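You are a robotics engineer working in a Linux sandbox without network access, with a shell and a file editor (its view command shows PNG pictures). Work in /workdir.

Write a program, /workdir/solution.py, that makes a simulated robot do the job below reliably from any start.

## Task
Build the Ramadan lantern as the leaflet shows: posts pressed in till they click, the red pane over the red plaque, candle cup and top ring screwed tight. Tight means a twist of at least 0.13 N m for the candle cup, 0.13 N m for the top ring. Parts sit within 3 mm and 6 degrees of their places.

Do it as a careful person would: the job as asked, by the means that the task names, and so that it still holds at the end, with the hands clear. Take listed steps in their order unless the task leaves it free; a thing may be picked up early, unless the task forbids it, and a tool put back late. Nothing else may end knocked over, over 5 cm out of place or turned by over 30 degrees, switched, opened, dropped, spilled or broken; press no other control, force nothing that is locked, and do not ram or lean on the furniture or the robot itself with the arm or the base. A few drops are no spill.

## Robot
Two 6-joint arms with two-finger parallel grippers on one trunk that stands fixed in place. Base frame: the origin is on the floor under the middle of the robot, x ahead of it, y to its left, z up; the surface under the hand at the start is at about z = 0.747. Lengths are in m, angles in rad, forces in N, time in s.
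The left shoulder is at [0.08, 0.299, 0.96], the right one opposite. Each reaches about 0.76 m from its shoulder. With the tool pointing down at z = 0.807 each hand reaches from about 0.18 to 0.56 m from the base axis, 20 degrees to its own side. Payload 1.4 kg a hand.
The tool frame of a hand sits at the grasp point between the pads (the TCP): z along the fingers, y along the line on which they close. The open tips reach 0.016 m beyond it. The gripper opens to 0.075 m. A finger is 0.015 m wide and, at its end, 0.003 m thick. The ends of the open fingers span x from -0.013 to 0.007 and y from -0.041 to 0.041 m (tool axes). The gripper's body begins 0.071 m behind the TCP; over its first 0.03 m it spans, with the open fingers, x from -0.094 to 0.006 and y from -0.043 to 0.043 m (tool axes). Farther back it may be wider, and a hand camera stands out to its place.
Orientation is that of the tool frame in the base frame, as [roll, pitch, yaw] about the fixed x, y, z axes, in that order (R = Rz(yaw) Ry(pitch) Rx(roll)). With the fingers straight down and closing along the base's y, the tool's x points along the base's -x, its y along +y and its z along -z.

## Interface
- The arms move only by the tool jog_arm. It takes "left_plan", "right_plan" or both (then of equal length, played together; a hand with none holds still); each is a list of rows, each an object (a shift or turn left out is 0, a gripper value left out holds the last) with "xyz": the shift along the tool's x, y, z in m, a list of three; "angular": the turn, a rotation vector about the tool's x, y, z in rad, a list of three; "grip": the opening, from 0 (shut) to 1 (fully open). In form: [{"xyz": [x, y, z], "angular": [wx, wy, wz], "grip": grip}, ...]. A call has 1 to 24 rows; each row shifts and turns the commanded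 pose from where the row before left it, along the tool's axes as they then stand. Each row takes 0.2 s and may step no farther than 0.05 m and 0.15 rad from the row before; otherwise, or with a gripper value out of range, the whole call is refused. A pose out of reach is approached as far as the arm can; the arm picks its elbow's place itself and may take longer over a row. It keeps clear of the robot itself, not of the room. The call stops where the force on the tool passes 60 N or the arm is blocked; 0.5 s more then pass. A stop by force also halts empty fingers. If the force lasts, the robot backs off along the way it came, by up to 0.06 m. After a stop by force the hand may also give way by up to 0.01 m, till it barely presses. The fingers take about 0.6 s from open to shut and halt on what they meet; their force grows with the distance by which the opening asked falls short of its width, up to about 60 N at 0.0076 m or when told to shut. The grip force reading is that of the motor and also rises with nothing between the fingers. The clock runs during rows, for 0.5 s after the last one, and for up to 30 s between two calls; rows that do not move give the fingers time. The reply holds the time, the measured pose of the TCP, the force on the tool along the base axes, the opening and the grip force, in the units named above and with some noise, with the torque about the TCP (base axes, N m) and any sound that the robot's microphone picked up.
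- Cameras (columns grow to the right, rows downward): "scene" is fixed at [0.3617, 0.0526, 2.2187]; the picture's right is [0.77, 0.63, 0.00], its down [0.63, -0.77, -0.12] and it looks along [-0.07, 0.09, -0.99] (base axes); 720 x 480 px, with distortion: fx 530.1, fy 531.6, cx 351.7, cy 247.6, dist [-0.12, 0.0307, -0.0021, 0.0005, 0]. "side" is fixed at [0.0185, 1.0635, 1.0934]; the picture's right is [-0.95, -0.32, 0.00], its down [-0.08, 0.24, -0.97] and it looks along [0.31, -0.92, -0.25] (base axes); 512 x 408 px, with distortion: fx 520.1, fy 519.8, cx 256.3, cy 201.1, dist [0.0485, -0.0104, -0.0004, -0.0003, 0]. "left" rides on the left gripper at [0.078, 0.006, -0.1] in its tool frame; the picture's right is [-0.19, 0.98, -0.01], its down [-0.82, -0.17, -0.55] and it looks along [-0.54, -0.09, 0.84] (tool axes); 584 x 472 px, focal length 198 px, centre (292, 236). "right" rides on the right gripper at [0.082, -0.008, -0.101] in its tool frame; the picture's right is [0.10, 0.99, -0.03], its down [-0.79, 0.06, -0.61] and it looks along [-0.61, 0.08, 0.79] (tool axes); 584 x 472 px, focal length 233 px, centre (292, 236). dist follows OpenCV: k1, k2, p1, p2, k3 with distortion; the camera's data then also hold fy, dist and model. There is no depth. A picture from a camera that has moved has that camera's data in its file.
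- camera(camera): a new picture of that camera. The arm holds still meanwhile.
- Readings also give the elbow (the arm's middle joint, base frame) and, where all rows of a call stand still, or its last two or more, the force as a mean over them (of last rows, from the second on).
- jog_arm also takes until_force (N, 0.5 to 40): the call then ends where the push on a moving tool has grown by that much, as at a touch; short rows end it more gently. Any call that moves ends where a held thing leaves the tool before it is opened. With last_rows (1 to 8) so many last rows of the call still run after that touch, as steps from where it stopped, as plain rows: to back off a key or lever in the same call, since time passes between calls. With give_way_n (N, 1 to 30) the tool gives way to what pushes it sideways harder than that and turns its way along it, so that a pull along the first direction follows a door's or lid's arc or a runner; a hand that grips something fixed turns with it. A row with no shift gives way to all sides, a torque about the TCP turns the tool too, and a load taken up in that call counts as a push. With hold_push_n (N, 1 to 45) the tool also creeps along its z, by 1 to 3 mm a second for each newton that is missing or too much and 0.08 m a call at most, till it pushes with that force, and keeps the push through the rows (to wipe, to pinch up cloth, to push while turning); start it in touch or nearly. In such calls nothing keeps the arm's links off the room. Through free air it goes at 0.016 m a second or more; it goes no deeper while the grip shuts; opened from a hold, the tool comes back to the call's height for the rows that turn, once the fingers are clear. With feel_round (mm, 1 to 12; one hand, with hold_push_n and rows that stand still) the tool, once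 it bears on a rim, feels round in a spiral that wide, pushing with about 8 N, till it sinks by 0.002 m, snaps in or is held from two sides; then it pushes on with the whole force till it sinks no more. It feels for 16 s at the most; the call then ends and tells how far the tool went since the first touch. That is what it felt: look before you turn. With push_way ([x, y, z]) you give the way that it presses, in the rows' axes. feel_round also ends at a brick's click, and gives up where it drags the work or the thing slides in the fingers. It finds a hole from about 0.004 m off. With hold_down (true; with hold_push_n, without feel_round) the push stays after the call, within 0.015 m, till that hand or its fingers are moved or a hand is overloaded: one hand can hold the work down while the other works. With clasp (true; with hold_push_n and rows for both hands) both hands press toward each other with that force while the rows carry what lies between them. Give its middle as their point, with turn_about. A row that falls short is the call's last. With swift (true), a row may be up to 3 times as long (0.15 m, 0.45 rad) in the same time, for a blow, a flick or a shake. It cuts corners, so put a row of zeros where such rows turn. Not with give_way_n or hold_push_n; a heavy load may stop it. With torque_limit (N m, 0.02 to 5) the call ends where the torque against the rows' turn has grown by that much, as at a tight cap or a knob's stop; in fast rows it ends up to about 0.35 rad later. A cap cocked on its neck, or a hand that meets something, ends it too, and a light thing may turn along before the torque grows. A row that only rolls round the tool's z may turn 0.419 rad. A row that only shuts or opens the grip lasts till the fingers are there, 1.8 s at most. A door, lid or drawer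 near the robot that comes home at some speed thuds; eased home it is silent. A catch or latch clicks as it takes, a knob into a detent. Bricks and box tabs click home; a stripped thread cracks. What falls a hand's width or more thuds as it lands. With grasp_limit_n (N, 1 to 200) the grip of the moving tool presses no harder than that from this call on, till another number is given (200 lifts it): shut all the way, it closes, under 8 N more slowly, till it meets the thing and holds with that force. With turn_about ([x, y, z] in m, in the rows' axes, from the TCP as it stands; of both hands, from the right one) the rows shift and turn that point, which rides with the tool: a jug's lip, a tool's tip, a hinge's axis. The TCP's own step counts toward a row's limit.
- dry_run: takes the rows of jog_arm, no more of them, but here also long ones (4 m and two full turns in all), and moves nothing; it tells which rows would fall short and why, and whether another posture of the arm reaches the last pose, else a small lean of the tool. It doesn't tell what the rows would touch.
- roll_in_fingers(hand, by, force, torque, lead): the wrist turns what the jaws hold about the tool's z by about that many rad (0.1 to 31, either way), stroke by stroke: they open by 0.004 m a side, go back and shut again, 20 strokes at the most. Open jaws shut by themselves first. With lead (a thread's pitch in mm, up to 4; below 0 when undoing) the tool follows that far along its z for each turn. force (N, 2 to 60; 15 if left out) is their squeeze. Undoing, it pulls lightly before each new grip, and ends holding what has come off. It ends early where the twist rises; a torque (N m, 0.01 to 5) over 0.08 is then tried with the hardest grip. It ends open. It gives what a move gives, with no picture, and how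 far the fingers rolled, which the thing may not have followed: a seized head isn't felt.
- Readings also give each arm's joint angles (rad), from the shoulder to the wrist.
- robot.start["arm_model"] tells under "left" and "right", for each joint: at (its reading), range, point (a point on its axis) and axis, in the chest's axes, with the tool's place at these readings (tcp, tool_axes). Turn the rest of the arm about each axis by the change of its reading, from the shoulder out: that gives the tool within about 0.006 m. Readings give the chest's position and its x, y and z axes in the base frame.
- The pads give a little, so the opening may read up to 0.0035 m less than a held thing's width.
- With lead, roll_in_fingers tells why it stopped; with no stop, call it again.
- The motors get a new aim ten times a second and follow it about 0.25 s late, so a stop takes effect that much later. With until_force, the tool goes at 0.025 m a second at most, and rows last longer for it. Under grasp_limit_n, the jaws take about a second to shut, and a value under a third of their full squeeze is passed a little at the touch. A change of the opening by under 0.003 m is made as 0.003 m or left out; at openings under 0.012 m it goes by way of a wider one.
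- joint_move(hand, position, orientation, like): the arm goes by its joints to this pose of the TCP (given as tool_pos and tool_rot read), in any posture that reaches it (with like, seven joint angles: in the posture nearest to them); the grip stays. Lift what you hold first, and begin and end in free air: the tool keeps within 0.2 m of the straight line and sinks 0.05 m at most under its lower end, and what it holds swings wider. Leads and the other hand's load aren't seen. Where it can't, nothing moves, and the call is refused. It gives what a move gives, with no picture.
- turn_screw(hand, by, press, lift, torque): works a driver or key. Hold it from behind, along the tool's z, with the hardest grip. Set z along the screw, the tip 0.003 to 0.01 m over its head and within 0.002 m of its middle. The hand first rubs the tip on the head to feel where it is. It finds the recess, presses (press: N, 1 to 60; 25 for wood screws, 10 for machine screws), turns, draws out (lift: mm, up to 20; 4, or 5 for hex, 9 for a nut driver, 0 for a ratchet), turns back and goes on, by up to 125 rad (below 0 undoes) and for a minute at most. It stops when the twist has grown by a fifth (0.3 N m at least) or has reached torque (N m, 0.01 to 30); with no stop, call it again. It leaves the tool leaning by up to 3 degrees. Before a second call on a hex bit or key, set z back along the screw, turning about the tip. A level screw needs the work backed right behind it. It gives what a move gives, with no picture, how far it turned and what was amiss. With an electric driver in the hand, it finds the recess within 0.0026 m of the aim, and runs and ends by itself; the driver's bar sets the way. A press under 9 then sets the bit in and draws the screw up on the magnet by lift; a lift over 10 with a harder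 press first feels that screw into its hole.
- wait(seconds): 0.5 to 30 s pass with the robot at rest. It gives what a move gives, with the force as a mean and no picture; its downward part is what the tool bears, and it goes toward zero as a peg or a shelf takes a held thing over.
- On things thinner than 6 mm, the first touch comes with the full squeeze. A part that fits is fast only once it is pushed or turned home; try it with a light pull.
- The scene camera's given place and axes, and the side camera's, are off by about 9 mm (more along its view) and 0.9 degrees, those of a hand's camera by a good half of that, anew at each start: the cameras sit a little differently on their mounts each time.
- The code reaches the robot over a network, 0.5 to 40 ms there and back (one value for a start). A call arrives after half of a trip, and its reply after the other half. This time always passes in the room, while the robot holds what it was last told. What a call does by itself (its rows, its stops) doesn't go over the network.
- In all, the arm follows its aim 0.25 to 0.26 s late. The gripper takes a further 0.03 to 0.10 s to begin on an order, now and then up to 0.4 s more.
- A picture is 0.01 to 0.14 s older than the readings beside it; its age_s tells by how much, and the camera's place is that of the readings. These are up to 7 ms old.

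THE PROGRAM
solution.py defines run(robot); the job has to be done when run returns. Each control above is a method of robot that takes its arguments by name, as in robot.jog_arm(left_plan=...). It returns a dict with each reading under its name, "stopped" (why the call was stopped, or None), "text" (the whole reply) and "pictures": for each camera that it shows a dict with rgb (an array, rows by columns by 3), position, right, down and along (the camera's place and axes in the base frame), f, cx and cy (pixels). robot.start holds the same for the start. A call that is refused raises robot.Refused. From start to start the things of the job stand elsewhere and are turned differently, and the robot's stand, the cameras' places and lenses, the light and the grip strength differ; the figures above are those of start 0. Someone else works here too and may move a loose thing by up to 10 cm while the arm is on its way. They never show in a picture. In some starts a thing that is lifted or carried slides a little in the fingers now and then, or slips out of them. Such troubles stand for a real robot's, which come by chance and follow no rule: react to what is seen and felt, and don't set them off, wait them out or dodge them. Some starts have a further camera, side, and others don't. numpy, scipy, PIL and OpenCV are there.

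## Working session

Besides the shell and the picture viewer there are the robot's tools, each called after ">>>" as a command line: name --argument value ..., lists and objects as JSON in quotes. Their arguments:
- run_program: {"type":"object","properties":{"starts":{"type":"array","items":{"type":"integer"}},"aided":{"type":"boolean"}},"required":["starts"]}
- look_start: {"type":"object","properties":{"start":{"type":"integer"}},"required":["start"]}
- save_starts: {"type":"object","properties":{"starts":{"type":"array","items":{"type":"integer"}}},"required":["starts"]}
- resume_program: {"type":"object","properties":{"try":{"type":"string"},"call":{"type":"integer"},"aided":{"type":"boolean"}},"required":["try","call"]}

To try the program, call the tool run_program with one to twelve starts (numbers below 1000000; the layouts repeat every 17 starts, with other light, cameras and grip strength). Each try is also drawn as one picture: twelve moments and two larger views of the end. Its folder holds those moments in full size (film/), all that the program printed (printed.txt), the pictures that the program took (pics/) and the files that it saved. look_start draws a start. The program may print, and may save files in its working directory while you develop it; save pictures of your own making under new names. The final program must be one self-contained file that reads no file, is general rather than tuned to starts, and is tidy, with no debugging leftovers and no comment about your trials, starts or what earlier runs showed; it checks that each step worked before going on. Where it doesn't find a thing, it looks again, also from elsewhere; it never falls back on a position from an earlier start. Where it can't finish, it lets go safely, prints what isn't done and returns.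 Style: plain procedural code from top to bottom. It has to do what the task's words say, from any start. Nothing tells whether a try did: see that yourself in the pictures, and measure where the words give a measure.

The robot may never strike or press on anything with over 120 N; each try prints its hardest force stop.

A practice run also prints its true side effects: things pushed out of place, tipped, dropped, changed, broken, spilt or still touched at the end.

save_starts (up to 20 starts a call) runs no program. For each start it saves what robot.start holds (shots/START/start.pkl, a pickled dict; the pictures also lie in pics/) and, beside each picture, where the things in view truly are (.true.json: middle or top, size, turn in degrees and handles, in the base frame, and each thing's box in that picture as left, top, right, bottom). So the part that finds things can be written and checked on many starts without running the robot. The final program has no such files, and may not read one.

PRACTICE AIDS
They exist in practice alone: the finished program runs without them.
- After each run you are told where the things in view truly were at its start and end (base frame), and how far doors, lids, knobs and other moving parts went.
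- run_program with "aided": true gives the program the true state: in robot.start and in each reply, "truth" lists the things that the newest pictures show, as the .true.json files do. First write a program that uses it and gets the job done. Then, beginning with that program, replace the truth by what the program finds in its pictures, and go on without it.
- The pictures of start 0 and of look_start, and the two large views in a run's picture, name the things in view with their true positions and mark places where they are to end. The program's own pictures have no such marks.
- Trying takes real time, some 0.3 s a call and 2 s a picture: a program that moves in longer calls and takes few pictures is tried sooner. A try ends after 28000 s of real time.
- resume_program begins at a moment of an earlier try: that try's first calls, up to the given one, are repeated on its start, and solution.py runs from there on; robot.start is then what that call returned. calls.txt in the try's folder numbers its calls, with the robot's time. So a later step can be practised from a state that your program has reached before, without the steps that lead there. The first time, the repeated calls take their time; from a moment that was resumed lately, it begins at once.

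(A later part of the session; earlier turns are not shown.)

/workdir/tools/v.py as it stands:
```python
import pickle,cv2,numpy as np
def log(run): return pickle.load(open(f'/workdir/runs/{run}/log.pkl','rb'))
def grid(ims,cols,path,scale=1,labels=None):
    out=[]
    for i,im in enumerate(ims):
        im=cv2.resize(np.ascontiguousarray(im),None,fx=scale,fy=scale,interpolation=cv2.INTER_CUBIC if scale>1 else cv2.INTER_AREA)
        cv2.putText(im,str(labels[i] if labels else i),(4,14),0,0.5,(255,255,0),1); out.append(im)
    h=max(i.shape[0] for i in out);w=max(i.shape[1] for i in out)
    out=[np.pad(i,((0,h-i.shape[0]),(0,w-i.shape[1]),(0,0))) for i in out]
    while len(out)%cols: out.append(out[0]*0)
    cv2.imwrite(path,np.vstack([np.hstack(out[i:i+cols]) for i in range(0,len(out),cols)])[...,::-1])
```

```bash
cd /workdir && cat src/e_finding.py
```

```text
# ---------------------------------------------------------------- finding things by colour and shape

CELL = 0.003
PANE_COLOURS = ('red', 'green', 'blue', 'yellow')
RING_RESTS = [rx(1.81), rx(1.45) @ rz(0.6), rx(1.45) @ rz(-0.6)]


def learn_greys(views):
    """Each camera's colour cast, from its own grey fingers."""
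    for hand in HANDS:
        own = [view for view in views if view['hand'] == hand]
        fingers = cv2.erode(1 - beside_gripper(own[0], 1), np.ones((25, 25), np.uint8)) > 0
        grey = np.median([np.median(view['rgb'][fingers], axis=0) / np.median(view['rgb'][fingers]) for view in own], 0)
        ARM[hand]['grey'] = (grey / grey.mean()).astype(np.float32)


def likeness(view, colour, rgb):
    """How much some pixels of a view look like a colour, from 0 to 1."""
    r, g, b = np.log(rgb / ARM[view['hand']]['grey'] + 6).transpose(2, 0, 1)
    if colour == 'red':
        value = np.minimum(r - g - 0.45, 2.5 * (r - g) - (r - b)) / 0.5
    elif colour == 'green':
        value = (g - np.maximum(r, b + 0.1)) / 0.3
    elif colour == 'blue':
        value = (b - g - 0.3) / 0.4
    elif colour == 'white':
        value = np.exp(np.minimum(r, b)) / 200
    elif colour == 'warm':
        value = (r - b) / 0.25
    else:
        value = np.minimum(r - b - 0.45, 4 * (0.66 * (r - b) - r + g)) / 0.9
    return np.clip(value, 0, 1)


def seen_on(plane, size, cell, view, picture):
    """A picture as it falls on a plane; rows run along the plane's x, columns along its y."""
    P = (inv(view['T']) @ plane)[:3]
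    H = np.array([[view['f'], 0, CENTRE[0]], [0, view['f'], CENTRE[1]], [0, 0, 1]]) @ (P[:, [1, 0, 3]] * [cell, cell, 1])
    flat = cv2.warpPerspective(picture, H, (size[1], size[0]), flags=cv2.INTER_LINEAR | cv2.WARP_INVERSE_MAP)
    flat[H[2, 0] * np.arange(size[1]) + H[2, 1] * np.arange(size[0])[:, None] + H[2, 2] < 0.02] = 0
    return flat


def trust_in(view, level):
    """How much each pixel counts: the hand not at all; on a level plane the near ones most, the leaflet not."""
    weight = beside_gripper(view, 4).astype(np.float32)
    if level:
        eye, way = view['T'][:3, 3], rays(view, np.indices((59, 73))[::-1].reshape(2, -1).T * 8 + 3.5)
        nearness = np.exp(-0.7 * (norm(way[:, :2]) / np.maximum(-way[:, 2], 0.01)) ** 2)
        nearness[hidden(eye + 2 * way, eye, np.vstack([solids_of([THINGS['leaflet']]), view['hands']]))] = 0
        weight *= cv2.resize(nearness.reshape(59, 73).astype(np.float32), SIZE)
    return weight


def below(view, plane, size, cell):
    """The first and last cells of the part of a grid that lies near a view."""
    return np.clip((apply(inv(plane), view['T'][:3, 3])[:2] + [[-0.5], [0.5]]) / cell, 0, size).astype(int)


def mosaic(views, picture_of, planes, size, cell=CELL):
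    """The mean of the views' pictures on some planes."""
    total = np.zeros((len(planes), *size, np.atleast_3d(picture_of(views[0])).shape[2] + 1), np.float32)
    for view in views:
        low, high = below(view, planes[0], size, cell)
        if np.all(high > low):
            weight = trust_in(view, planes[0][2, 2] > 0.9)
            weighted = np.dstack([np.atleast_3d(picture_of(view)) * weight[..., None], weight]).astype(np.float32)
            for plane, part in zip(planes, total[:, low[0]:high[0], low[1]:high[1]]):
                part += seen_on(plane @ shift(*low * cell, 0), high - low, cell, view, weighted)
    return total[..., :-1] / (total[..., -1:] + 0.02)


def bench():
    """The strip of the table in front of the leaflet, as a patch: its corner's pose and its size in cells."""
    corner = THINGS['leaflet']['T'] @ shift(-0.6, -0.42, 0)
    return raised(corner, WORLD['table'] - corner[2, 3]), np.array([400, 170])


def patch_around(point, reach):
    return shift(point[0] - reach, point[1] - reach, WORLD['table']), np.full(2, int(2 * reach / CELL))


def colour_volume(views, colour, patch, heights):
    planes = [raised(patch[0], height) for height in heights]
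    return mosaic(views, lambda view: np.sqrt(likeness(view, colour, view['rgb'])), planes, patch[1])[..., 0]


def level_edges(views, patch, height):
    """The level edges at a height, as complex numbers: twice the angle of the edge's normal, and as their
    length how well the views agree on it."""
    plane, size = patch[0] @ shift(-CELL / 4, -CELL / 4, height), patch[1]
    total, count = np.zeros(2 * size, np.complex64), np.full(2 * size, 0.3, np.float32)
    for view in views:
        low, high = below(view, plane, 2 * size, CELL / 2)
        if np.all(high > low + 2):
            flat, weight = (seen_on(plane @ shift(*low * CELL / 2, 0), high - low, CELL / 2, view, picture)
                            for picture in (np.sqrt(view['rgb'] + np.float32(4)), np.sqrt(trust_in(view, True))))
            twice = sum(np.moveaxis((cv2.Sobel(flat, -1, 0, 1) + 1j * cv2.Sobel(flat, -1, 1, 0)) ** 2, 2, 0))
            weight = cv2.erode(weight, np.ones((5, 5), np.uint8))
            total[low[0]:high[0], low[1]:high[1]] += weight * twice / (np.abs(twice) + 4)
            count[low[0]:high[0], low[1]:high[1]] += weight
    return (total / count).reshape(size[0], 2, size[1], 2).mean((1, 3))


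def resting(kind, R):
    """The pose of a part that is turned by R and rests on a level top, with its middle over the origin."""
    thing = {'kind': kind, 'T': pose(R)}
    return pose(R, [*-middle(thing)[:2], -skin(thing)[:, 2].min()])


def best_cells(values, count):
    return np.column_stack(np.unravel_index(np.argsort(-values.ravel())[:count], values.shape))


def look_up(grid, cells, offsets):
    strides = np.array(grid.strides) // grid.itemsize
    return grid.ravel().take((cells @ strides[-2:])[:, None] + offsets.round().astype(int) @ strides, mode='clip')


def best_places(kind, patch, cells, poses, scores):
    """The poses that score best, each at a place of its own that no known thing takes up."""
    taken, left, places = solids_of(THINGS.values()), np.max(scores, axis=0), []
    while left.max() > 0 and len(places) < 4:
        i = left.argmax()
        thing = {'kind': kind, 'T': patch[0] @ shift(*cells[i] * CELL, 0) @ poses[np.argmax([row[i] for row in scores])]}
        left[norm(cells - cells[i]) * CELL < 0.018] = 0
        if distance(middle(thing)[None], taken)[0] > 0.008 and (distance(skin(thing), taken) < 0).mean() < 0.04:
            places.append(thing['T'])
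    return places


def places_by_body(kind, rests, patch, volume):
    """Where a part would be full of its colour and the space round it not."""
    poses, scores, cells, root = [], [], None, np.sqrt(volume)
    for R in rests:
        rest = {'kind': kind, 'T': resting(kind, R)}
        cloud = np.random.default_rng(0).uniform(skin(rest).min(0) - 0.02, skin(rest).max(0) + 0.02, (30000, 3))
        cloud = cloud[cloud[:, 2] > 0.12 * skin(rest)[:, 2].max()]
        gap = distance(cloud, solids_of([rest]))
        inside, around = cloud[(gap < 0) & (gap > -0.008)][:90], cloud[(gap > 0.006) & (gap < 0.016)][:130]
        if cells is None:
            layer = volume[int((inside[:, 2].mean() + 0.009) / (2 * CELL))]
            width = 2 * int(np.ptp(inside[:, :2], axis=0).min() / CELL / 2) + 1
            cells = best_cells(cv2.blur(layer, (width, width)) - cv2.blur(layer, (2 * width + 5, 2 * width + 5)), 4000)
        turns = np.arange(24) * np.pi / 12 if R[2, 2] < 0.9 else np.arange(9 if SYMMETRY[kind] else 1) * np.pi / 18
        for T in [pose(rz(turn), height * UP) for turn in turns for height in (0, BOARD * WORLD['mm'])]:
            fill, halo = (look_up(root, cells, apply(T, p)[:, [2, 0, 1]] / CELL / [2, 1, 1]) for p in (inside, around))
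            scores.append(fill.mean(1) - np.square(np.square(halo)).mean(1) ** 0.25)
            poses.append(T @ rest['T'])
    return best_places(kind, patch, cells, poses, scores)


def places_by_rim(kind, patch, edges_at, tint_at):
    """Where level edges and the colour at them look like a standing pane's or candle's top, or the ring's loop."""
    mm = WORLD['mm']
    if kind == 'ring':
        marks, heights = np.vstack([hoop(LOOP + k * WIRE, 0) for k in (-1, 0, 1)]), np.array([7, 13, 19]) * mm
        hanging = pose(rx(QUARTER)) @ shift(0, 0, -LOOP_MIDDLE * mm)
    else:
        marks = edge([-PANE_HALF, 0, 0], [PANE_HALF, 0, 0], 3) if kind == 'pane' else hoop(11, 0)
        heights = np.add([0, BOARD], PANE_TOP if kind == 'pane' else CANDLE_TOP) * mm
        hanging = shift(0, 0, -heights[0])
    width, inward, power = {'pane': (3, 0.7, 1), 'candle': (9, 0.7, 3), 'ring': (13, 1, 1)}[kind]
    layers, poses, scores = [(height, edges_at(height), tint_at(height - 3 * mm)) for height in heights], [], []
    cells = best_cells(sum(cv2.blur(np.abs(edges) * tint ** 2, (width, width)) for _, edges, tint in layers), 5000)
    for height, edges, tint in layers:
        for turn in np.arange(48 if kind == 'pane' else 1) * np.pi / 48:
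            offsets, along = (marks[:, :3] @ rz(turn).T)[:, :2] * mm / CELL, marks[:, 3:] @ rz(turn).T
            met = (-look_up(edges, cells, offsets) * (along[:, 0] - 1j * along[:, 1]) ** 2).real.mean(1)
            scores.append(met * look_up(tint, cells, inward * offsets).mean(1) ** power)
            poses.append(pose(rz(turn), height * UP) @ hanging)
    return best_places(kind, patch, cells, poses, scores)


def colour_of(name):
    return {'candle': 'white'}.get(name, name if name in PANE_COLOURS else 'brass')


def kind_of(name):
    return 'pane' if name in PANE_COLOURS else name.split()[0]


def contrast(thing, views):
    """How much more of its colour a thing shows than what is seen just beside it."""
    own, sums = solids_of([thing]), np.zeros((2, 2))
    for view in views:
        eye, pixels = view['T'][:3, 3], project(view, skin(thing))
        low, high = np.clip([pixels.min(0) - 6, pixels.max(0) + 6], 0, SIZE - 1)
        pixels = np.random.default_rng(0).uniform(low, high, (400, 2))
        near, far = (eye + rays(view, pixels) * (norm(middle(thing) - eye) + more) for more in (0, 0.15))
        free = ~hidden(near, eye, in_the_way(view, all_but(thing)))
        looks = likeness(view, colour_of(thing['name']), sample(view['rgb'], pixels[None], cv2.INTER_LINEAR))[0]
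        beside = hidden(far, eye, own, -6 * MM) & ~hidden(far, eye, own, -1.5 * MM)
        sums += [(looks[free & part].sum(), (free & part).sum()) for part in (hidden(far, eye, own), beside)]
    return np.subtract(*sums[:, 0] / (sums[:, 1] + 5))


def likely_poses(thing):
    """A rough pose and those that it is easily mistaken for."""
    T, kind = thing['T'], thing['kind']
    if kind == 'ring':
        loop = apply(T, LOOP_MIDDLE * WORLD['mm'] * UP)
        return [about(pivot, rz(k * np.pi / 5)) @ T for pivot in (loop, middle(thing)) for k in range(10)]
    if kind in ('post', 'pane') and T[2, 2] > 0.9:
        levels = [raised(T, WORLD['table'] + height - T[2, 3]) for height in (0, BOARD * MM)]
        moves = [pose(rz(k * np.pi / 8)) for k in range(4)] if kind == 'post' else [shift(x * MM, 0, 0) for x in (-7, 0, 7)]
        return [level @ move for level in levels for move in moves]
    return [T]


def settle(thing, views):
    """Fits a thing that is known only roughly; returns how well its edges and its colour bear the result out."""
    views, kind = best_views(thing, views, 8), thing['kind']
    lean = {'roof': 5, 'ring': 20}.get(kind, 0.3)
    reaches = (8, 6, 4, 3, 2) if kind in ('plinth', 'roof') else (4, 3, 2)
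    fit_from(likely_poses(thing), thing, views[:5], (6, 6, 3, lean, lean, 15), reaches)
    return fit([thing], views, (4, 4, 3, lean, lean, 10))[0] + min(contrast(thing, views), 0.3)


def search(name, views, places):
    """Tries a part at some places in turn, and notes the one where it fits best."""
    best = (0.58, None)
    for tries, T in enumerate(places):
        thing = {'name': name, 'kind': kind_of(name), 'T': T}
        score = settle(thing, views)
        note('   try', name, middle(thing) * 1000, score, contrast(thing, best_views(thing, views, 8)), level=2)  # DEV
        best = max(best, (score, thing), key=lambda pair: pair[0])
        if best[0] > 0.8 - 0.03 * tries:
            break
    if best[1]:
        THINGS[name] = {**best[1], 'score': best[0]}


def find_parts(names, views, patch):
    """Looks for some parts on a patch of the table; returns the names of those that it misses."""
    volume = cache(lambda colour: colour_volume(views, colour, patch, np.arange(27) * 2 * CELL) ** 3)
    edges_at = cache(lambda height: level_edges(views, patch, height))
    for name in names:
        THINGS.pop(name, None)
        kind, colour, by_rim, by_body = kind_of(name), colour_of(name), [], []
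        if kind in ('pane', 'candle', 'ring'):
            by_rim = places_by_rim(kind, patch, edges_at, lambda height: colour_volume(views, colour, patch, [height])[0])
        if colour == 'brass':
            by_body = places_by_body(kind, RING_RESTS if kind == 'ring' else [np.eye(3)], patch, volume(colour))
        search(name, views, [T for pair in zip_longest(by_body, by_rim) for T in pair if T is not None])
    return [name for name in names if name not in THINGS]


def find_leaflet(views, points):
    """Finds the leaning plane that holds most features, and the page from how they spread in it."""
    points, best = points[(points[:, 2] > WORLD['table'] - 0.04) & (norm(points[:, :2]) < 1.1)], (0, None, None)
    for turn in np.radians(np.arange(-170, -10, 0.5)):
        R = rz(turn) @ rx(QUARTER - PAGE_LEAN)
        depth = points @ R[:, 2]
        close = np.exp(-((depth - depth[:, None]) / 0.004) ** 2)
        if close.sum(1).max() > best[0]:
            best = (close.sum(1).max(), R, points[close[close.sum(1).argmax()] > 0.3])
    _, R, printed = best
    printed = printed[np.all(np.abs((printed - np.median(printed, 0)) @ R) < [0.3, 0.22, 1], axis=1)]
    normal = np.linalg.svd(printed - printed.mean(0))[2][2]
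    R = rotmat(np.cross(R[:, 2], normal) * np.sign(R[:, 2] @ normal)) @ R
    low, high = np.percentile(printed @ R, [2, 98], axis=0)
    page = pose(R, R @ ((low + high) / 2 - [0, PAGE_HEIGHT * MM / 2, 0]))
    leaflet = THINGS['leaflet'] = {'name': 'leaflet', 'kind': 'leaflet', 'T': page @ pose(rx(PAGE_LEAN - QUARTER))}
    views = best_views(leaflet, views, 10)
    starts = [page @ pose(rx(PAGE_LEAN - QUARTER), (x, y, 0)) for x in (-0.015, 0, 0.015) for y in (-0.015, 0, 0.015)]
    fit_from(starts, leaflet, views[:6], (10, 10, 1, 0.2, 0.2, 2), (8, 5, 3), page)
    return fit([leaflet], views, (4, 4, 2, 0.5, 0.5, 1), frame=page)[0] > 0.4


def read_leaflet(views):
    """The panes' colours in the order back, left, right, front, from the leaflet's fifth and sixth picture."""
    leaflet = THINGS['leaflet']
    page, views = leaflet['T'] @ pose(rx(QUARTER - PAGE_LEAN)), best_views(leaflet, views, 6)
    patches = [page @ shift(x * MM, y * MM, 0) for x, y in ((165, 208), (141, 204), (-154, 66), (-90, 225))]
    colours = np.median(mosaic(views, lambda view: view['rgb'], patches, np.array([12, 18]), MM), axis=(1, 2))
    r, g, b = np.log((colours[:3] + 6) / (colours[3] + 6)).T
    looks = {'green': g - (r + b) / 2, 'blue': b - g, 'yellow': r - (g + b) / 2}
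    note('leaflet', looks, level=2)  # DEV
    return (*max(permutations(looks), key=lambda order: sum(looks[c][i] for i, c in enumerate(order))), 'red')


def level_on(thing, views):
    """Turns the frame so that a thing stands level in it, and takes the table's height from its foot."""
    motion = about(thing['T'][:3, 3], rotmat(np.cross(thing['T'][:3, 2], UP)))
    for holder, key in [(arm, 'base') for arm in ARM.values()] + [(other, 'T') for other in THINGS.values()]:
        holder[key] = motion @ holder[key]
    place_views(views)
    WORLD['table'] = thing['T'][2, 3]


def find_plinth(views):
    """Finds the plinth, trying several sizes, and takes the size of all parts from it."""
    tried = []
    for scale in (0.94, 0.98, 1.02):
        make_shapes(scale)
        if not find_parts(['plinth'], views, bench()):
            plinth = THINGS['plinth']
            for _ in range(3):
                score, growth = fit([plinth], best_views(plinth, views, 16), (4, 4, 4, 0.3, 0.3, 3), growth=0.03)
                make_shapes(WORLD['mm'] / MM * (1 + growth))
            tried.append((score, WORLD['mm'] / MM, plinth))
    if tried:
        note('plinth', [(round(a, 2), round(b, 3)) for a, b, _ in tried], level=2)  # DEV
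        _, scale, THINGS['plinth'] = max(tried, key=lambda row: row[0])
        THINGS['plinth']['score'] = _  # DEV
        make_shapes(scale)
    return bool(tried)


def find_blocks(views, height, size, slack, count):
    """Finds the level rectangles of about a size that stand on the bench, such as the boards; returns their solids."""
    corner, cells = bench()[0] @ shift(-0.18, -0.03, 0), bench()[1] + [120, 40]
    edges, found, blocks = level_edges(views, (corner, cells), height), [], []
    half, leeway = (np.array(size) / 2 / CELL).round().astype(int), int(slack / CELL)
    for turn in np.radians(np.arange(-30, 30.1, 0.75)):
        T = about(np.r_[cells / 2, 0], rz(turn))
        along = cv2.warpAffine((edges * np.exp(-2j * turn)).real, T[[1, 0]][:, [1, 0, 3]], cells[::-1],
                               flags=cv2.INTER_LINEAR | cv2.WARP_INVERSE_MAP)
        lines = [cv2.blur(along, (2 * half[1] - 9, 1)), cv2.blur(-along, (1, 2 * half[0] - 9))]
        near = [np.sqrt(np.maximum(maximum_filter1d(lines[k], 2 * leeway + 1, k), 0)) for k in (0, 1)]
        score = sum(np.roll(near[k], side * half[k], k) for k in (0, 1) for side in (-1, 1)) / 4
        for cell in best_cells(score * (score == maximum_filter1d(score.max(1), 150)[:, None]), count):
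            steps = [cell[k] + side * half[k] + np.arange(-leeway, leeway + 1) for k in (0, 1) for side in (-1, 1)]
            cuts = [lines[0][:, cell[1]]] * 2 + [lines[1][cell[0]]] * 2
            sides = [step[cut.take(step, mode='clip').argmax()] for step, cut in zip(steps, cuts)]
            found.append((score[tuple(cell)], apply(corner, apply(T, block(*sides, -9, height / CELL)) * CELL)))
    for score, corners in sorted(found, key=lambda pair: -pair[0]):
        if score > 0.48 and len(blocks) < count and all(norm(corners.mean(0) - b.mean(0)) > 0.3 for b in blocks):
            note('block', score, corners.mean(0), level=2)  # DEV
            blocks.append(corners)
    return blocks


def turn_to_plaque(views):
    """Turns the plinth's frame so that the red plaque lies on its -y side; tells whether one side is clearly red."""
    plinth, mm, reds = THINGS['plinth'], WORLD['mm'], []
    for k in range(4):
        spots = apply(plinth['T'] @ pose(rz(k * QUARTER)), np.linspace([-18, -66, 14], [18, -66, 14], 9) * mm)
        seen = [likeness(view, 'red', sample(view['rgb'], project(view, spots)[None])).mean() for view in views
                if share_seen(view, spots, THINGS.values()) > 0.8]
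        reds.append(sum(seen) / (len(seen) + 1))
    plinth['T'] = plinth['T'] @ pose(rz(np.argmax(reds) * QUARTER))
    note('plaque', np.array(reds))  # DEV
    return max(reds) > 0.1 + 1.5 * sorted(reds)[2]
```

```bash
cd /workdir && cat src/f_planning.py dev/y1.py tools/env.py tools/t3.py
```

```text
# ---------------------------------------------------------------- keeping clear

SHELF = block(-0.3, 0.16, -0.44, 0.44, 0.6, 0.86)
BALL = unit(np.vstack([np.eye(3), -np.eye(3), block(-1, 1, -1, 1, -1, 1)]))
LINK_RADIUS = 0.042
OPEN = 0.075
TUCKED = [np.array([0, -0.1, 1.45, 1.3, 0, 0]), np.array([0, -0.6, 1.7, 1.2, 0, 0]), np.array([0, 0.1, 1.0, 1.1, 0, 0])]
PARKED = {'left': TUCKED[0] + [0.9, 0, 0, 0, 0, 0], 'right': TUCKED[0] - [0.7, 0, 0, 0, 0, 0]}


def links(hand, q):
    """Points along an arm, from its shoulder to its wrist."""
    places = apply(ARM[hand]['base'], FOOT[hand] + skeleton(q + ARM[hand]['offset'])[0])
    return np.vstack([np.linspace(places[1], places[2], 5), np.linspace(places[2], places[3], 5)[1:], places[4]])


def arm_solids(hand, q, width):
    balls = [np.c_[BALL, -BALL @ centre - LINK_RADIUS] for centre in links(hand, q)]
    return np.vstack([placed(gripper(hand, width)['faces'], true_pose(hand, q, ARM[hand])), balls])


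def obstacles(things, arms=()):
    """What to keep clear of: the furniture, some things and, with room to spare, some arms' solids."""
    return {'faces': np.vstack([WORLD['furniture'], solids_of(things)] + [faces - [0, 0, 0, 0.025] for faces in arms]),
            'skin': np.vstack([np.zeros((0, 3))] + [skin(thing) for thing in things])}


def gap_to(room, points, faces):
    """The gap between a body, given by its skin and its solids, and the obstacles or the table."""
    centre = points.mean(0)
    reach = norm(points - centre).max() + 0.04
    near_faces = room['faces'][(room['faces'] @ np.r_[centre, 1]).max(1) < reach]
    near_skin = room['skin'][norm(room['skin'] - centre) < reach]
    return min(distance(points, near_faces).min(), distance(near_skin, faces).min(initial=0.04),
               points[:, 2].min() - WORLD['table'])


def clearance(hand, q, width, room, load=None, slack=0.0):
    """The smallest gap round an arm and its load. The fingertips count as farther off by the slack."""
    T, shape = true_pose(hand, q, ARM[hand]), gripper(hand, width)
    faces = placed(shape['faces'], T)
    gaps = [gap_to(room, apply(T, shape['fingers']), faces[[0, 2]]) + slack,
            gap_to(room, apply(T, shape['body']), np.delete(faces, [0, 2], 0)),
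            distance(links(hand, q)[3:], room['faces']).min() - LINK_RADIUS]
    if load:
        carried = {'kind': load['kind'], 'T': T @ load['hold']}
        gaps.append(gap_to(room, skin(carried), solids_of([carried])))
    return min(gaps)


def effort(hand, a, b):
    """About how far the hand travels between two postures, its turn counted in."""
    return norm((b - a) * [0.45, 0.45, 0.4, 0.3, 0.25, 0.15])


def route(hand, start, goal, width, room, load):
    """Postures that lead from one to another with nothing in the way, or None."""
    gap = cache(lambda *q: clearance(hand, np.array(q), width, room, load))

    def clear(a, b):
        for q in np.linspace(a, b, int(effort(hand, a, b) / 0.02) + 2):
            wanted = min(0.028, *(gap(*end) - 0.002 + 0.1 * effort(hand, q, end) for end in (start, goal)))
            if gap(*q) < wanted:
                return False
        return True

    def lifted(q, tucked, share):
        return q + share * (tucked - q) * [0, 1, 1, 1, 1, 0]

    rng, shares = np.random.default_rng(0), (0, 0.25, 0.55, 1)
    ways = [[start, lifted(start, tucked, a), lifted(goal, tucked, b), goal]
            for tucked in TUCKED for a in shares for b in shares]
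    ways.sort(key=lambda way: sum(effort(hand, a, b) for a, b in zip(way, way[1:])))
    for _ in range(150):
        tucked = TUCKED[rng.integers(len(TUCKED))]
        asides = [np.clip(lifted(q, tucked, rng.uniform(0, 0.6)) + rng.normal(0, 0.2, 6), Q_LOW + 0.1, Q_HIGH - 0.1)
                  for q in (start, goal)]
        ways.append([start, asides[0], lifted(asides[0], tucked, 1), lifted(asides[1], tucked, 1), asides[1], goal])
    return next((way[1:] for way in ways if all(b[2] > FOREARM_BEND + 0.2 and clear(a, b) for a, b in zip(way, way[1:]))), None)


# ---------------------------------------------------------------- choosing grasps and viewpoints

# Per kind, in mm: the height at which the pads take it, its width there, and how deep it goes into its seat.
GRIP = {'cup': (23, 32, STUD), 'candle': (44, 22, CUP_TOP - CUP_FLOOR), 'post': (POST_TOP - 15, 16, PEG),
        'pane': (PANE_TOP - 7, 3, PANE_TOP + 1), 'roof': (62, 42, SKIRT), 'ring': (6, 22, STUD)}
PAD = 0.009
TILTS = np.radians([15, 0, 25, 35, -15, -30, 45, 52, 60, 67, 75, -45, -60, -70, -80, 82, 90, -90, 104])


def grasp(point, heading, tilt):
    """The tool's pose with the middle of its pads at a point."""
    return pose(pointing(heading, tilt), point) @ shift(0, 0, -PAD)


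def grasps(thing, unusual):
    """Ways to take a thing: heading and tilt in its own frame, how far back along a pane's top, how far the jaws
    stand askew, and how much wider than the thing they open."""
    kind, rng = thing['kind'], np.random.default_rng(0)
    sides = SYMMETRY[kind] if kind in ('post', 'pane') else 0
    if not unusual:
        headings = np.arange(sides) * 2 * np.pi / sides if sides else bearing(thing['T'][2]) + np.arange(24) * np.pi / 12
        return [(heading, tilt, 0, 0, 0.012 if kind == 'pane' else 0.016) for heading in headings for tilt in TILTS]
    ways = rng.uniform([0, -1.5, 0, -0.5, 0.009], [2 * np.pi, 1.8, 14, 0.5, 0.013], (3000, 5))
    if sides:
        ways[:, 0] -= wrap(ways[:, 0], 2 * np.pi / sides)
    return ways * [1, 1, kind == 'pane', kind == 'pane', 1]


def strain(q):
    """How near a posture is to the joints' limits and to a straight elbow."""
    return np.square(np.maximum(1 - np.r_[q - Q_LOW, Q_HIGH - q, (q[2] - FOREARM_BEND - 0.2) / 2] / 0.25, 0)).sum()


def cost_of(hand, T, heights, width=None, room=None, slack=0.004):
    """What it costs to hold the tool at some heights over a pose: endless where it can't, more where it is tight."""
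    postures = []
    for height in heights:
        postures.append(joints_for(hand, raised(T, height)))
        if postures[-1] is None:
            return np.inf
    gap = min(clearance(hand, q, width, room, slack=slack) for q in postures) if room else 1
    return np.inf if gap < 0.006 else max(map(strain, postures)) + 2 * max(0, 1 - (gap - 0.006) / 0.012) ** 2


def pick_options(thing, unusual=False):
    """The grasps that can be reached with level jaws, cheapest first."""
    kind, room, mm, options = thing['kind'], obstacles(all_but(thing)), WORLD['mm'], []
    lying = thing['T'][2, 2] < 0.7
    for heading, tilt, back, skew, spare in grasps(thing, unusual):
        point = rz(heading) @ [-back, 0, GRIP[kind][0] + 0.15 * back] * mm
        G = grasp(point, heading, tilt) @ shift(0, 0, -0.002 * lying)
        T, opening = thing['T'] @ about(point, rz(skew)) @ G, GRIP[kind][1] * mm + spare + 0.025 * abs(skew)
        for hand in HANDS if abs(T[2, 1]) < 0.2 and T[2, 2] < -0.2 else ():
            cost = cost_of(hand, T, (0, 0.035), opening, room, 0.014 if lying else 0.004)
            cost += 0.5 * (tilt - 0.25) ** 2 + 2 * abs(skew) + 0.01 * back + 60 * (0.016 - spare)
            if cost < np.inf:
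                options.append({'cost': cost, 'hand': hand, 'at': inv(thing['T']) @ T, 'hold': inv(G), 'opening': opening})
    if not unusual and min([option['cost'] for option in options], default=np.inf) > 1:
        options += pick_options(thing, True)
    return sorted(options, key=lambda option: option['cost'])


def place_option(kind, hand, hold, seat, room=None):
    """The cheapest of a held part's like poses in its seat: cost and pose."""
    count, best = SYMMETRY[kind] if kind in ('post', 'pane', 'roof') else 24, (np.inf, None)
    heights, opening = (0, GRIP[kind][2] * WORLD['mm'] + 0.02), GRIP[kind][1] * WORLD['mm'] + 0.01
    for T in [seat @ pose(rz(2 * np.pi * k / count)) for k in range(count)]:
        q = joints_for(hand, T @ inv(hold))
        if q is not None and strain(q) + 0.1 * q[5] ** 2 < best[0]:
            cost = cost_of(hand, T @ inv(hold), heights, opening, room, 0.008) + 0.1 * q[5] ** 2
            best = min(best, (cost, T), key=lambda pair: pair[0])
    return best


def transfer(kind, options, seat, room=None):
    """The cheapest of some grasps for taking a part and putting it into its seat: cost and grasp."""
    best = (np.inf, None)
    for option in options:
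        if option['cost'] + 0.1 < best[0]:
            cost = option['cost'] + place_option(kind, option['hand'], option['hold'], seat, room)[0]
            best = min(best, (cost, option), key=lambda pair: pair[0])
    return best


def foot(hand):
    return apply(ARM[hand]['base'], FOOT[hand])


def stroke_option(hand, point, sweep, room=None):
    """The cheapest way to turn something clockwise about the upright through a point: cost, tilt, first heading."""
    best = (np.inf, 0, 0)
    for tilt, aside in product(TILTS[:4], (0, -0.2, 0.2)):
        first, cost = bearing(point - foot(hand)) + sweep / 2 + aside, (tilt - 0.25) ** 2 + aside ** 2
        if cost < best[0]:
            headings = np.linspace(first + 0.15, first - sweep - 0.15, 7)
            cost += max(cost_of(hand, grasp(point, heading, tilt), (0.008,), 0.045, room) for heading in headings)
            best = min(best, (cost, tilt, first))
    return best


def seat_of(name, number=0):
    """Where a part belongs, in the plinth's frame; a post in the socket with the given number."""
    mm, kind = WORLD['mm'], kind_of(name)
    if kind == 'post':
        return pose(p=square(SOCKET, PLINTH_TOP - PEG)[number] * mm)
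    if kind == 'pane':
        return pose(rz((2, 3, 1, 0)[WORLD['panes'].index(name)] * QUARTER)) @ shift(0, -SOCKET * mm, PLINTH_TOP * mm)
    roof = POST_TOP - PEG - SKIRT
    return shift(0, 0, (PLINTH_TOP + {'cup': 0, 'candle': CUP_FLOOR, 'roof': roof, 'ring': roof + DOME_TOP}[kind]) * mm)


def building_spot():
    """A free pose for the plinth, turned clockwise from where it is, at which the hands can do all the rest."""
    plinth, spots, best = THINGS['plinth'], [], (np.inf, None)
    room = obstacles(all_but(plinth, THINGS['cup']))
    options = {name: pick_options(THINGS[name]) for name in (*PANE_COLOURS, 'post 1', 'roof', 'candle')}
    options = {name: found[:8] + found[8::len(found) // 8 + 1] for name, found in options.items() if found}
    for x, y in product(np.arange(-0.3, 0.31, 0.02), np.arange(-0.285, -0.08, 0.02)):
        spot = np.r_[apply(THINGS['leaflet']['T'], [x, y, 0])[:2], plinth['T'][2, 3]]
        way = np.linspace(plinth['T'][:3, 3], spot, 4)[1:, None] + circle(0.094, 0.008, 24) * WORLD['mm'] / MM
        tight = max(0, 0.012 - distance(way.reshape(-1, 3), room['faces']).min())
        crowded = max(0, 0.16 - distance([spot + 0.08 * UP], room['faces'])[0])
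        far = {hand: norm((spot - foot(hand))[:2]) for hand in HANDS}
        stretch = sum(max(0, far[found[0]['hand']] - 0.42) ** 2 for found in options.values())
        cost = 200 * tight + 15 * crowded + 300 * (min(far.values()) - 0.35) ** 2 + 30 * stretch
        spots.append((cost + 3 * norm(spot - plinth['T'][:3, 3]), *spot))
    for cost, *spot in sorted(spots)[:8]:
        loop = spot + seat_of('ring')[:3, 3] + LOOP_MIDDLE * WORLD['mm'] * UP
        cost += min(5, *(2 * stroke_option(hand, loop, np.pi)[0] for hand in HANDS))
        for turn in np.arange(8) * np.pi / 12 if cost < best[0] else ():
            T = pose(rz(-turn) @ plinth['T'][:3, :3], spot)
            costs = [min(9, transfer(kind_of(name), found, T @ seat_of(name))[0] - found[0]['cost'])
                     for name, found in options.items()]
            best = min(best, (cost + 0.1 * turn + sum(costs), T, costs), key=lambda pair: pair[0])
    note('spot', best[0], np.array(best[2]))  # DEV
    return best[1]


def viewpoints(hand, points, others, arms=()):
    """Postures from which a hand's camera sees some points: worth, posture and the direction of its view."""
    target, room, found = points.mean(0), obstacles(THINGS.values(), arms), []
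    ahead = bearing(target - foot(hand))
    for heading, tilt, roll in product(ahead + np.array([-1, -0.5, 0, 0.5, 1]), (0, 0.45, 0.85, 1.25), (-1.5, 0, 1.5)):
        for away in (0.08, 0.12, 0.16, 0.21, 0.27, 0.35):
            T = pose(pointing(heading, tilt, roll), target) @ shift(-0.02, 0, -away)
            q = joints_for(hand, T, 0.1)
            if q is not None and clearance(hand, q, OPEN, room) > 0.03:
                view = {'hand': hand, 'T': T @ ARM[hand]['mount'], 'f': ARM[hand]['f'], 'width': OPEN,
                        'hands': np.vstack([WORLD['furniture'] + [0, 0, 0, 0.004], *arms])}
                way = target - view['T'][:3, 3]
                found.append((share_seen(view, points, others) ** 2 / norm(way), q, unit(way)))
                break
    return found


import pickle
def read_pose(hand):
    reply = WORLD['reply']
    return pose(Rotation.from_euler('xyz', reply[hand + '_tool_rot']).as_matrix(), reply[hand + '_tool_pos'])
def lens_pose(picture):
    u, _, vt = np.linalg.svd(np.column_stack([picture['right'], picture['down'], picture['along']]))
    return pose(u @ vt, picture['position'])
def swing(hand, q):
    A = ARM[hand]['aim']; qa = inverse(hand, A)
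    for n in range(1, 200):
        ps = [forward(hand, qa + (q - qa) * k / n) for k in range(1, n + 1)]
        D = [inv(a) @ b for a, b in zip([A] + ps, ps)]
        rows = [{'xyz': d[:3, 3].tolist(), 'angular': rotvec(d[:3, :3]).tolist()} for d in D]
        if all(norm(r['xyz']) < 0.045 and norm(r['angular']) < 0.14 for r in rows): break
    rows += [{'xyz': [0, 0, 0]}] * 2
    for i in range(0, len(rows), 24):
        r = WORLD['reply'] = WORLD['robot'].jog_arm(**{hand + '_plan': rows[i:i + 24]})
        if r['stopped'] or 'out of reach' in r['text']:
            print('STOP', hand, r['stopped'], [v for k, v in r.items() if 'out of reach' in k]); ARM[hand]['aim'] = read_pose(hand); return
    ARM[hand]['aim'] = ps[-1]
def survey_poses(hand):
    poses = []
    first, last = (1.35, -0.85) if hand == 'left' else (-0.6, 1.0)
    for i, heading in enumerate(np.linspace(first, last, 22)):
        far, high, tilt, lean, roll = (0.5 + i * np.array([0.618, 0.414, 0.732, 0.449, 0.16])) % 1
        R = pointing(heading, 0.65 * tilt) @ rx(0.9 * lean - 0.45) @ rz(1.6 * np.sin(2 * np.pi * roll))
        for reach in np.arange(0.26 + 0.08 * far + 0.05 * tilt, 0.2, -0.02):
            T = pose(R, FOOT[hand] + rz(heading) @ [reach, 0, 0.09 * high - 0.005])
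            if joints_for(hand, T, 0.06) is not None:
                poses.append(T)
                break
    return poses
def run(robot):
    WORLD.update(robot=robot, reply=robot.start); views = []
    for h in HANDS:
        ARM[h] = {'base': np.eye(4), 'tip': np.eye(4), 'offset': np.zeros(6), 'flex': np.zeros(6), 'aim': read_pose(h), 'bracket': inv(read_pose(h)) @ lens_pose(robot.start['pictures'][h])}
    park = {h: joints_for(h, pose(pointing(a, 0.3), FOOT[h] + rz(a) @ [0.27, 0, 0.06])) for h, a in (('left', 0.9), ('right', -0.7))}
    for h in HANDS: swing(h, park[h])
    for h in HANDS:
        for T in survey_poses(h):
            swing(h, joints_for(h, T)); r = robot.camera(camera=h); p = r['pictures'][h]
            views.append({'hand': h, 'q': inverse(h, lens_pose(p) @ inv(ARM[h]['bracket'])), 'rgb': p['rgb'], 'f': p['f'], 'width': WORLD['reply'][h + '_width'], 'truth': r.get('truth')})
        swing(h, park[h])
    pickle.dump((ARM, views), open('survey.pkl', 'wb'))
import os
os.environ['OPENBLAS_NUM_THREADS']='1'
import sys,glob,pickle,time
sys.path.insert(0,'/workdir/tools')
from v import grid
for f in sorted(glob.glob('/workdir/src/*.py')): exec(compile(open(f).read(),f,'exec'))
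cv2.setNumThreads(1)
np.set_printoptions(precision=2,suppress=True,linewidth=200)
VERB=[1]
def note(*a,level=1):
    if level<=VERB[0]: print(*[round(float(x),3) if isinstance(x,(float,np.floating)) else x for x in a])
def short(n): return n.replace('lantern ', '').replace(' glass pane', '').replace('corner ', '').replace('candle cup', 'cup').replace('top ', '')
def load_survey(s):
    arm,views=pickle.load(open(sorted(glob.glob(f'/workdir/runs/*_start{s}/survey.pkl'))[0],'rb'))
    ARM.clear();SHAPES.clear();THINGS.clear();WORLD.clear();ARM.update(arm);WORLD['errors']=np.zeros(48)
    for h in HANDS: ARM[h].update(arm_from(np.zeros(24),h))
    place_views(views);make_shapes(1.0)
    th={}
    for v in views: v['hands']=np.zeros((0,FACES,4))
    for v in views:
        for t in v.pop('truth') or []:
            L=th.setdefault(short(t['name']),[])
            if all(norm(np.array(t['centre'])-u['centre'])>0.01 for u in L): L.append(t)
    return views,th
def load_cal(s):
    views,th=load_survey(s);arm,WORLD['errors'],P=pickle.load(open(f'/workdir/view/cal/{s}.pkl','rb'));[ARM[h].update(arm_from(x,h)) for h,x in zip(HANDS,WORLD['errors'].reshape(2,-1))];place_views(views)
    return views,th,P
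def draw(v,things,zoom=4,pad=14,size=360):
    M=[]
    for t in things:
        o=outline(t['kind'],apply(inv(t['T']),v['T'][:3,3]));M.append(apply(t['T'],o[:,:3]))
    M=np.vstack(M);ok=~hidden(M,v['T'][:3,3],np.vstack([solids_of(things),in_the_way(v,all_but(*things))]))
    uv=project(v,M);a=np.clip(uv.min(0)-pad,0,[570,460]).astype(int);b=np.clip(uv.max(0)+pad,a+8,[584,472]).astype(int)
    zoom=size/max(b-a)
    im=cv2.resize((255*(v['rgb'][a[1]:b[1],a[0]:b[0]]/255.)**0.8).astype(np.uint8),None,fx=zoom,fy=zoom,interpolation=cv2.INTER_CUBIC)
    for p in (uv[ok]-a+0.5)*zoom-0.5:
        if np.abs(p).max()<5000: cv2.circle(im,tuple(np.round(p*16).astype(int)),12,(0,255,255),-1,cv2.LINE_AA,4)
    return im[::-1,::-1]
def load_stage(s,tag='p'):
    views,th,P=load_cal(s);a,w,t=pickle.load(open(f'/workdir/view/cal/{tag}{s}.pkl','rb'))[:3];ARM.update(a);WORLD.update(w);THINGS.update(t);place_views(views);make_shapes(w['mm']/MM)
    return views,th,P
exec(open('/workdir/tools/env.py').read())
VERB[0]=0
for s in map(int,sys.argv[1:]):
    views,th,P=load_stage(s,'d');mm=WORLD['mm'];WORLD['panes']=read_leaflet(views);pl=THINGS['plinth']
    out=[];t=time.time()
    for n in ['cup','candle','post 1','post 2','post 3','post 4',*WORLD['panes'],'roof','ring']:
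        if n=='candle':
            out.append('cupstroke %.1f'%min(stroke_option(h,pl['T'][:3,3]+0.043*UP,2.6,obstacles(all_but(THINGS['cup'])))[0] for h in HANDS))
            t0=time.time();T=building_spot();out.append(f"[{time.time()-t0:.0f}s move {norm((T-pl['T'])[:3,3])*1000:.0f} r {[round(1000*norm((T[:3,3]-foot(h))[:2])) for h in HANDS]}]");pl['T']=T;THINGS['cup']['T']=T@seat_of('cup')
        thing=THINGS[n];seat=pl['T']@seat_of(n,int(n[-1])-1 if 'post' in n else 0)
        c,o=transfer(thing['kind'],pick_options(thing),seat,obstacles(all_but(thing)));thing['T']=seat
        out.append(f"{n[:2]} "+(f"{c:.1f}{o['hand'][0]}{np.degrees(np.arctan2(-o['at'][2,0],-o['at'][2,2])):.0f}" if o else 'NONE'))
    out.append('stroke %.1f'%min(stroke_option(h,seat[:3,3]+0.03*UP,np.pi,obstacles(all_but(thing)))[0] for h in HANDS))
    print(s,round(time.time()-t),' '.join(out),flush=True)
```

```bash
cd /workdir && ls dev runs tools view | head -150; cat view/summ.txt | head -60
```

```text
dev:
aid.py
base.py
cal.py
edge.py
x1.py
x2.py
x3.py
x4.py
x5.py
x6.py
x7.py
y1.py

runs:
003_start0
004_start0
004_start10
004_start17
005_start0
006_start0
007_start0
008_start0
009_start0
010_start0
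011_start0
012_start0
013_start0
014_start0
014_start1
014_start2
014_start3
014_start4
014_start5
014_start6
014_start7
014_start8
015_start10
015_start11
015_start12
015_start13
015_start14
015_start15
015_start16
015_start9

tools:
__pycache__
ba.py
cal2.py
cal3.py
det.py
dummy.py
env.py
kin.py
mont.py
old.py
prof.py
summ.py
t1.py
t2.py
t3.py
t4.py
truth.py
v.py

view:
a.png
b.png
c.png
cal
cal0.pkl
da.txt
db.txt
s0_left.png
s0_right.png
s0_side.png
scene0.png
scene1.png
scene2.png
summ.txt
--- 0 {'scene': ((480, 720), 530.1), 'right': ((472, 584), 233.3), 'left': ((472, 584), 198.5), 'side': ((408, 512), 520.1)} [0.275, 0.2842, 0.9693] [0.2717, -0.0086, 0.97] [0.3617 0.0526 2.2187]
    blue glass pane    [0.422, -0.215, 0.809] [0.07, 0.003, 0.102] 86.0 0 [0.758, 0.86] 
    candle cup         [0.265, 0.347, 0.773] [0.03, 0.03, 0.03] -63.0 0 [0.758, 0.788] 
    corner post        [0.239, 0.555, 0.816] [0.015, 0.015, 0.114] -89.0 0 [0.759, 0.873] 
    corner post        [0.242, 0.469, 0.815] [0.015, 0.015, 0.114] -99.0 0 [0.758, 0.872] 
    corner post        [0.292, 0.574, 0.815] [0.015, 0.015, 0.114] 98.0 0 [0.758, 0.872] 
    corner post        [0.328, 0.484, 0.815] [0.015, 0.015, 0.114] 78.0 0 [0.758, 0.872] 
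    green glass pane   [0.309, -0.222, 0.809] [0.07, 0.003, 0.102] -100.0 0 [0.758, 0.86] 
    lantern candle     [0.394, -0.147, 0.788] [0.021, 0.021, 0.058] -9.0 0 [0.758, 0.817] 
    lantern leaflet    [0.604, 0.169, 0.88] [0.42, 0.193, 0.265] -89.0 0 [0.747, 1.012] 
    lantern plinth     [0.357, 0.129, 0.761] [0.124, 0.126, 0.028] 100.0 0 [0.747, 0.775] 
    lantern roof       [0.287, -0.075, 0.8] [0.113, 0.113, 0.083] 28.0 0 [0.758, 0.841] 
    pane board         [0.355, -0.173, 0.762] [0.236, 0.264, 0.03] -97.0 0 [0.747, 0.777] 
    post board         [0.345, 0.463, 0.758] [0.236, 0.264, 0.023] -89.0 0 [0.747, 0.77] 
    red glass pane     [0.232, -0.193, 0.809] [0.07, 0.003, 0.102] -107.0 0 [0.758, 0.86] 
    top ring           [0.4, 0.588, 0.76] [0.034, 0.021, 0.044] 19.0 82 [0.746, 0.774] 
    yellow glass pane  [0.331, -0.239, 0.809] [0.07, 0.003, 0.102] 83.0 0 [0.758, 0.86] 
--- 1 {'scene': ((480, 720), 622.9), 'right': ((472, 584), 209.1), 'left': ((472, 584), 184.2), 'side': ((408, 512), 451.4)} [0.1949, 0.5209, 0.9752] [0.2729, -0.0057, 0.9759] [-0.0335 -0.1356  2.1309]
    blue glass pane    [0.474, -0.23, 0.82] [0.077, 0.003, 0.111] 101.0 0 [0.764, 0.876] 
    candle cup         [0.543, 0.33, 0.781] [0.033, 0.033, 0.033] -4.0 0 [0.764, 0.797] 
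    corner post        [0.322, 0.536, 0.827] [0.017, 0.017, 0.125] 175.0 0 [0.764, 0.889] 
    corner post        [0.323, 0.486, 0.828] [0.017, 0.017, 0.125] -92.0 0 [0.765, 0.89] 
    corner post        [0.372, 0.476, 0.827] [0.017, 0.017, 0.125] 76.0 0 [0.764, 0.889] 
    corner post        [0.394, 0.529, 0.827] [0.017, 0.017, 0.125] 99.0 0 [0.764, 0.889] 
    green glass pane   [0.379, -0.235, 0.82] [0.077, 0.003, 0.111] 90.0 0 [0.764, 0.876] 
    lantern candle     [0.562, -0.277, 0.796] [0.023, 0.023, 0.064] -27.0 0 [0.764, 0.828] 
    lantern plinth     [0.449, 0.159, 0.767] [0.136, 0.138, 0.031] 58.0 0 [0.752, 0.783] 
    lantern roof       [0.405, -0.094, 0.81] [0.124, 0.124, 0.091] 7.0 0 [0.764, 0.855] 
    pane board         [0.437, -0.173, 0.769] [0.258, 0.289, 0.033] -90.0 0 [0.752, 0.785] 
    post board         [0.435, 0.451, 0.764] [0.258, 0.289, 0.025] -92.0 0 [0.752, 0.777] 
    red glass pane     [0.439, -0.235, 0.82] [0.077, 0.003, 0.111] -90.0 0 [0.764, 0.876] 
    small yellow t-shirt [0.451, 0.726, 0.789] None None None None {'corners': [[0.385, 0.628, 0.768], [0.563, 0.689, 0.768], [0.469, 0.806, 0.826], [0.357, 0.787, 0.76]], 'top_z': 0.86, 'own_corners': [[0.53, 0.673, 0.758], [0.354, 0.654, 0.761], [0.384, 0.723, 0.757], [0.473, 0.729, 0.757]], 'lies_open': 0.18, 'neck': [0.387, 0.744, 0.758]}
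    top ring           [0.468, 0.441, 0.772] [0.037, 0.023, 0.048] 129.0 104 [0.755, 0.789] 
    yellow glass pane  [0.319, -0.234, 0.82] [0.077, 0.003, 0.111] -90.0 0 [0.764, 0.876] 
--- 2 {'scene': ((480, 720), 590.5), 'right': ((472, 584), 196.9), 'left': ((472, 584), 213.3), 'side': ((408, 512), 563.9)} [0.305, 0.1345, 0.9703] [0.2637, -0.4583, 0.9678] [0.145  0.1533 1.8279]
    blue glass pane    [0.338, -0.401, 0.814] [0.076, 0.003, 0.11] 107.0 0 [0.759, 0.869] 
    candle cup         [0.596, 0.351, 0.775] [0.033, 0.033, 0.033] -44.0 0 [0.759, 0.792] 
    corner post        [0.353, 0.3, 0.821] [0.016, 0.016, 0.123] -84.0 0 [0.759, 0.882] 
    corner post        [0.365, 0.396, 0.822] [0.016, 0.016, 0.123] -95.0 0 [0.76, 0.883] 
    corner post        [0.416, 0.401, 0.821] [0.016, 0.016, 0.123] -177.0 0 [0.759, 0.882] 
    corner post        [0.417, 0.342, 0.821] [0.016, 0.016, 0.123] 91.0 0 [0.759, 0.882] 
    green glass pane   [0.423, -0.371, 0.814] [0.076, 0.003, 0.11] -93.0 0 [0.759, 0.869] 
    lantern candle     [0.556, -0.297, 0.791] [0.022, 0.022, 0.063] 171.0 0 [0.759, 0.822] 
    lantern plinth     [0.471, 0.037, 0.762] [0.134, 0.136, 0.031] 42.0 0 [0.747, 0.777] 
    lantern roof       [0.348, -0.223, 0.804] [0.122, 0.122, 0.09] 58.0 0 [0.759, 0.849] 
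    pane board         [0.426, -0.326, 0.763] [0.254, 0.285, 0.033] -76.0 0 [0.747, 0.779] 
    post board         [0.469, 0.285, 0.759] [0.254, 0.285, 0.024] -95.0 0 [0.747, 0.771] 
    red glass pane     [0.482, -0.377, 0.814] [0.076, 0.003, 0.11] 90.0 0 [0.759, 0.869] 
    top ring           [0.507, 0.298, 0.767] [0.036, 0.022, 0.048] -34.0 104 [0.75, 0.784] 
    yellow glass pane  [0.369, -0.406, 0.814] [0.076, 0.003, 0.11] -63.0 0 [0.759, 0.869] 
--- 3 {'scene': ((480, 720), 525.7), 'right': ((472, 584), 218.9), 'left': ((472, 584), 197.8), 'side': ((408, 512), 522.2)} [0.3341, 0.4191, 0.9639] [0.3161, -0.3482, 0.9627] [0.313  0.3652 2.2384]
    blue glass pane    [0.576, -0.044, 0.807] [0.074, 0.003, 0.108] -61.0 0 [0.753, 0.861] 
    candle cup         [0.288, 0.479, 0.769] [0.032, 0.032, 0.032] 174.0 0 [0.753, 0.785] 
    corner post        [0.058, 0.547, 0.814] [0.016, 0.016, 0.121] 36.0 0 [0.754, 0.875] 
    corner post        [0.098, 0.49, 0.814] [0.016, 0.016, 0.121] 125.0 0 [0.754, 0.875] 
    corner post        [0.115, 0.587, 0.814] [0.016, 0.016, 0.121] -55.0 0 [0.754, 0.875] 
    corner post        [0.155, 0.53, 0.814] [0.016, 0.016, 0.121] 125.0 0 [0.754, 0.875] 
    green glass pane   [0.615, -0.026, 0.807] [0.074, 0.003, 0.108] -54.0 0 [0.753, 0.861] 
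    lantern candle     [0.608, 0.07, 0.784] [0.022, 0.022, 0.062] 45.0 0 [0.753, 0.815] 
    lantern leaflet    [0.589, 0.456, 0.873] [0.42, 0.193, 0.265] -50.0 0 [0.741, 1.006] 
```

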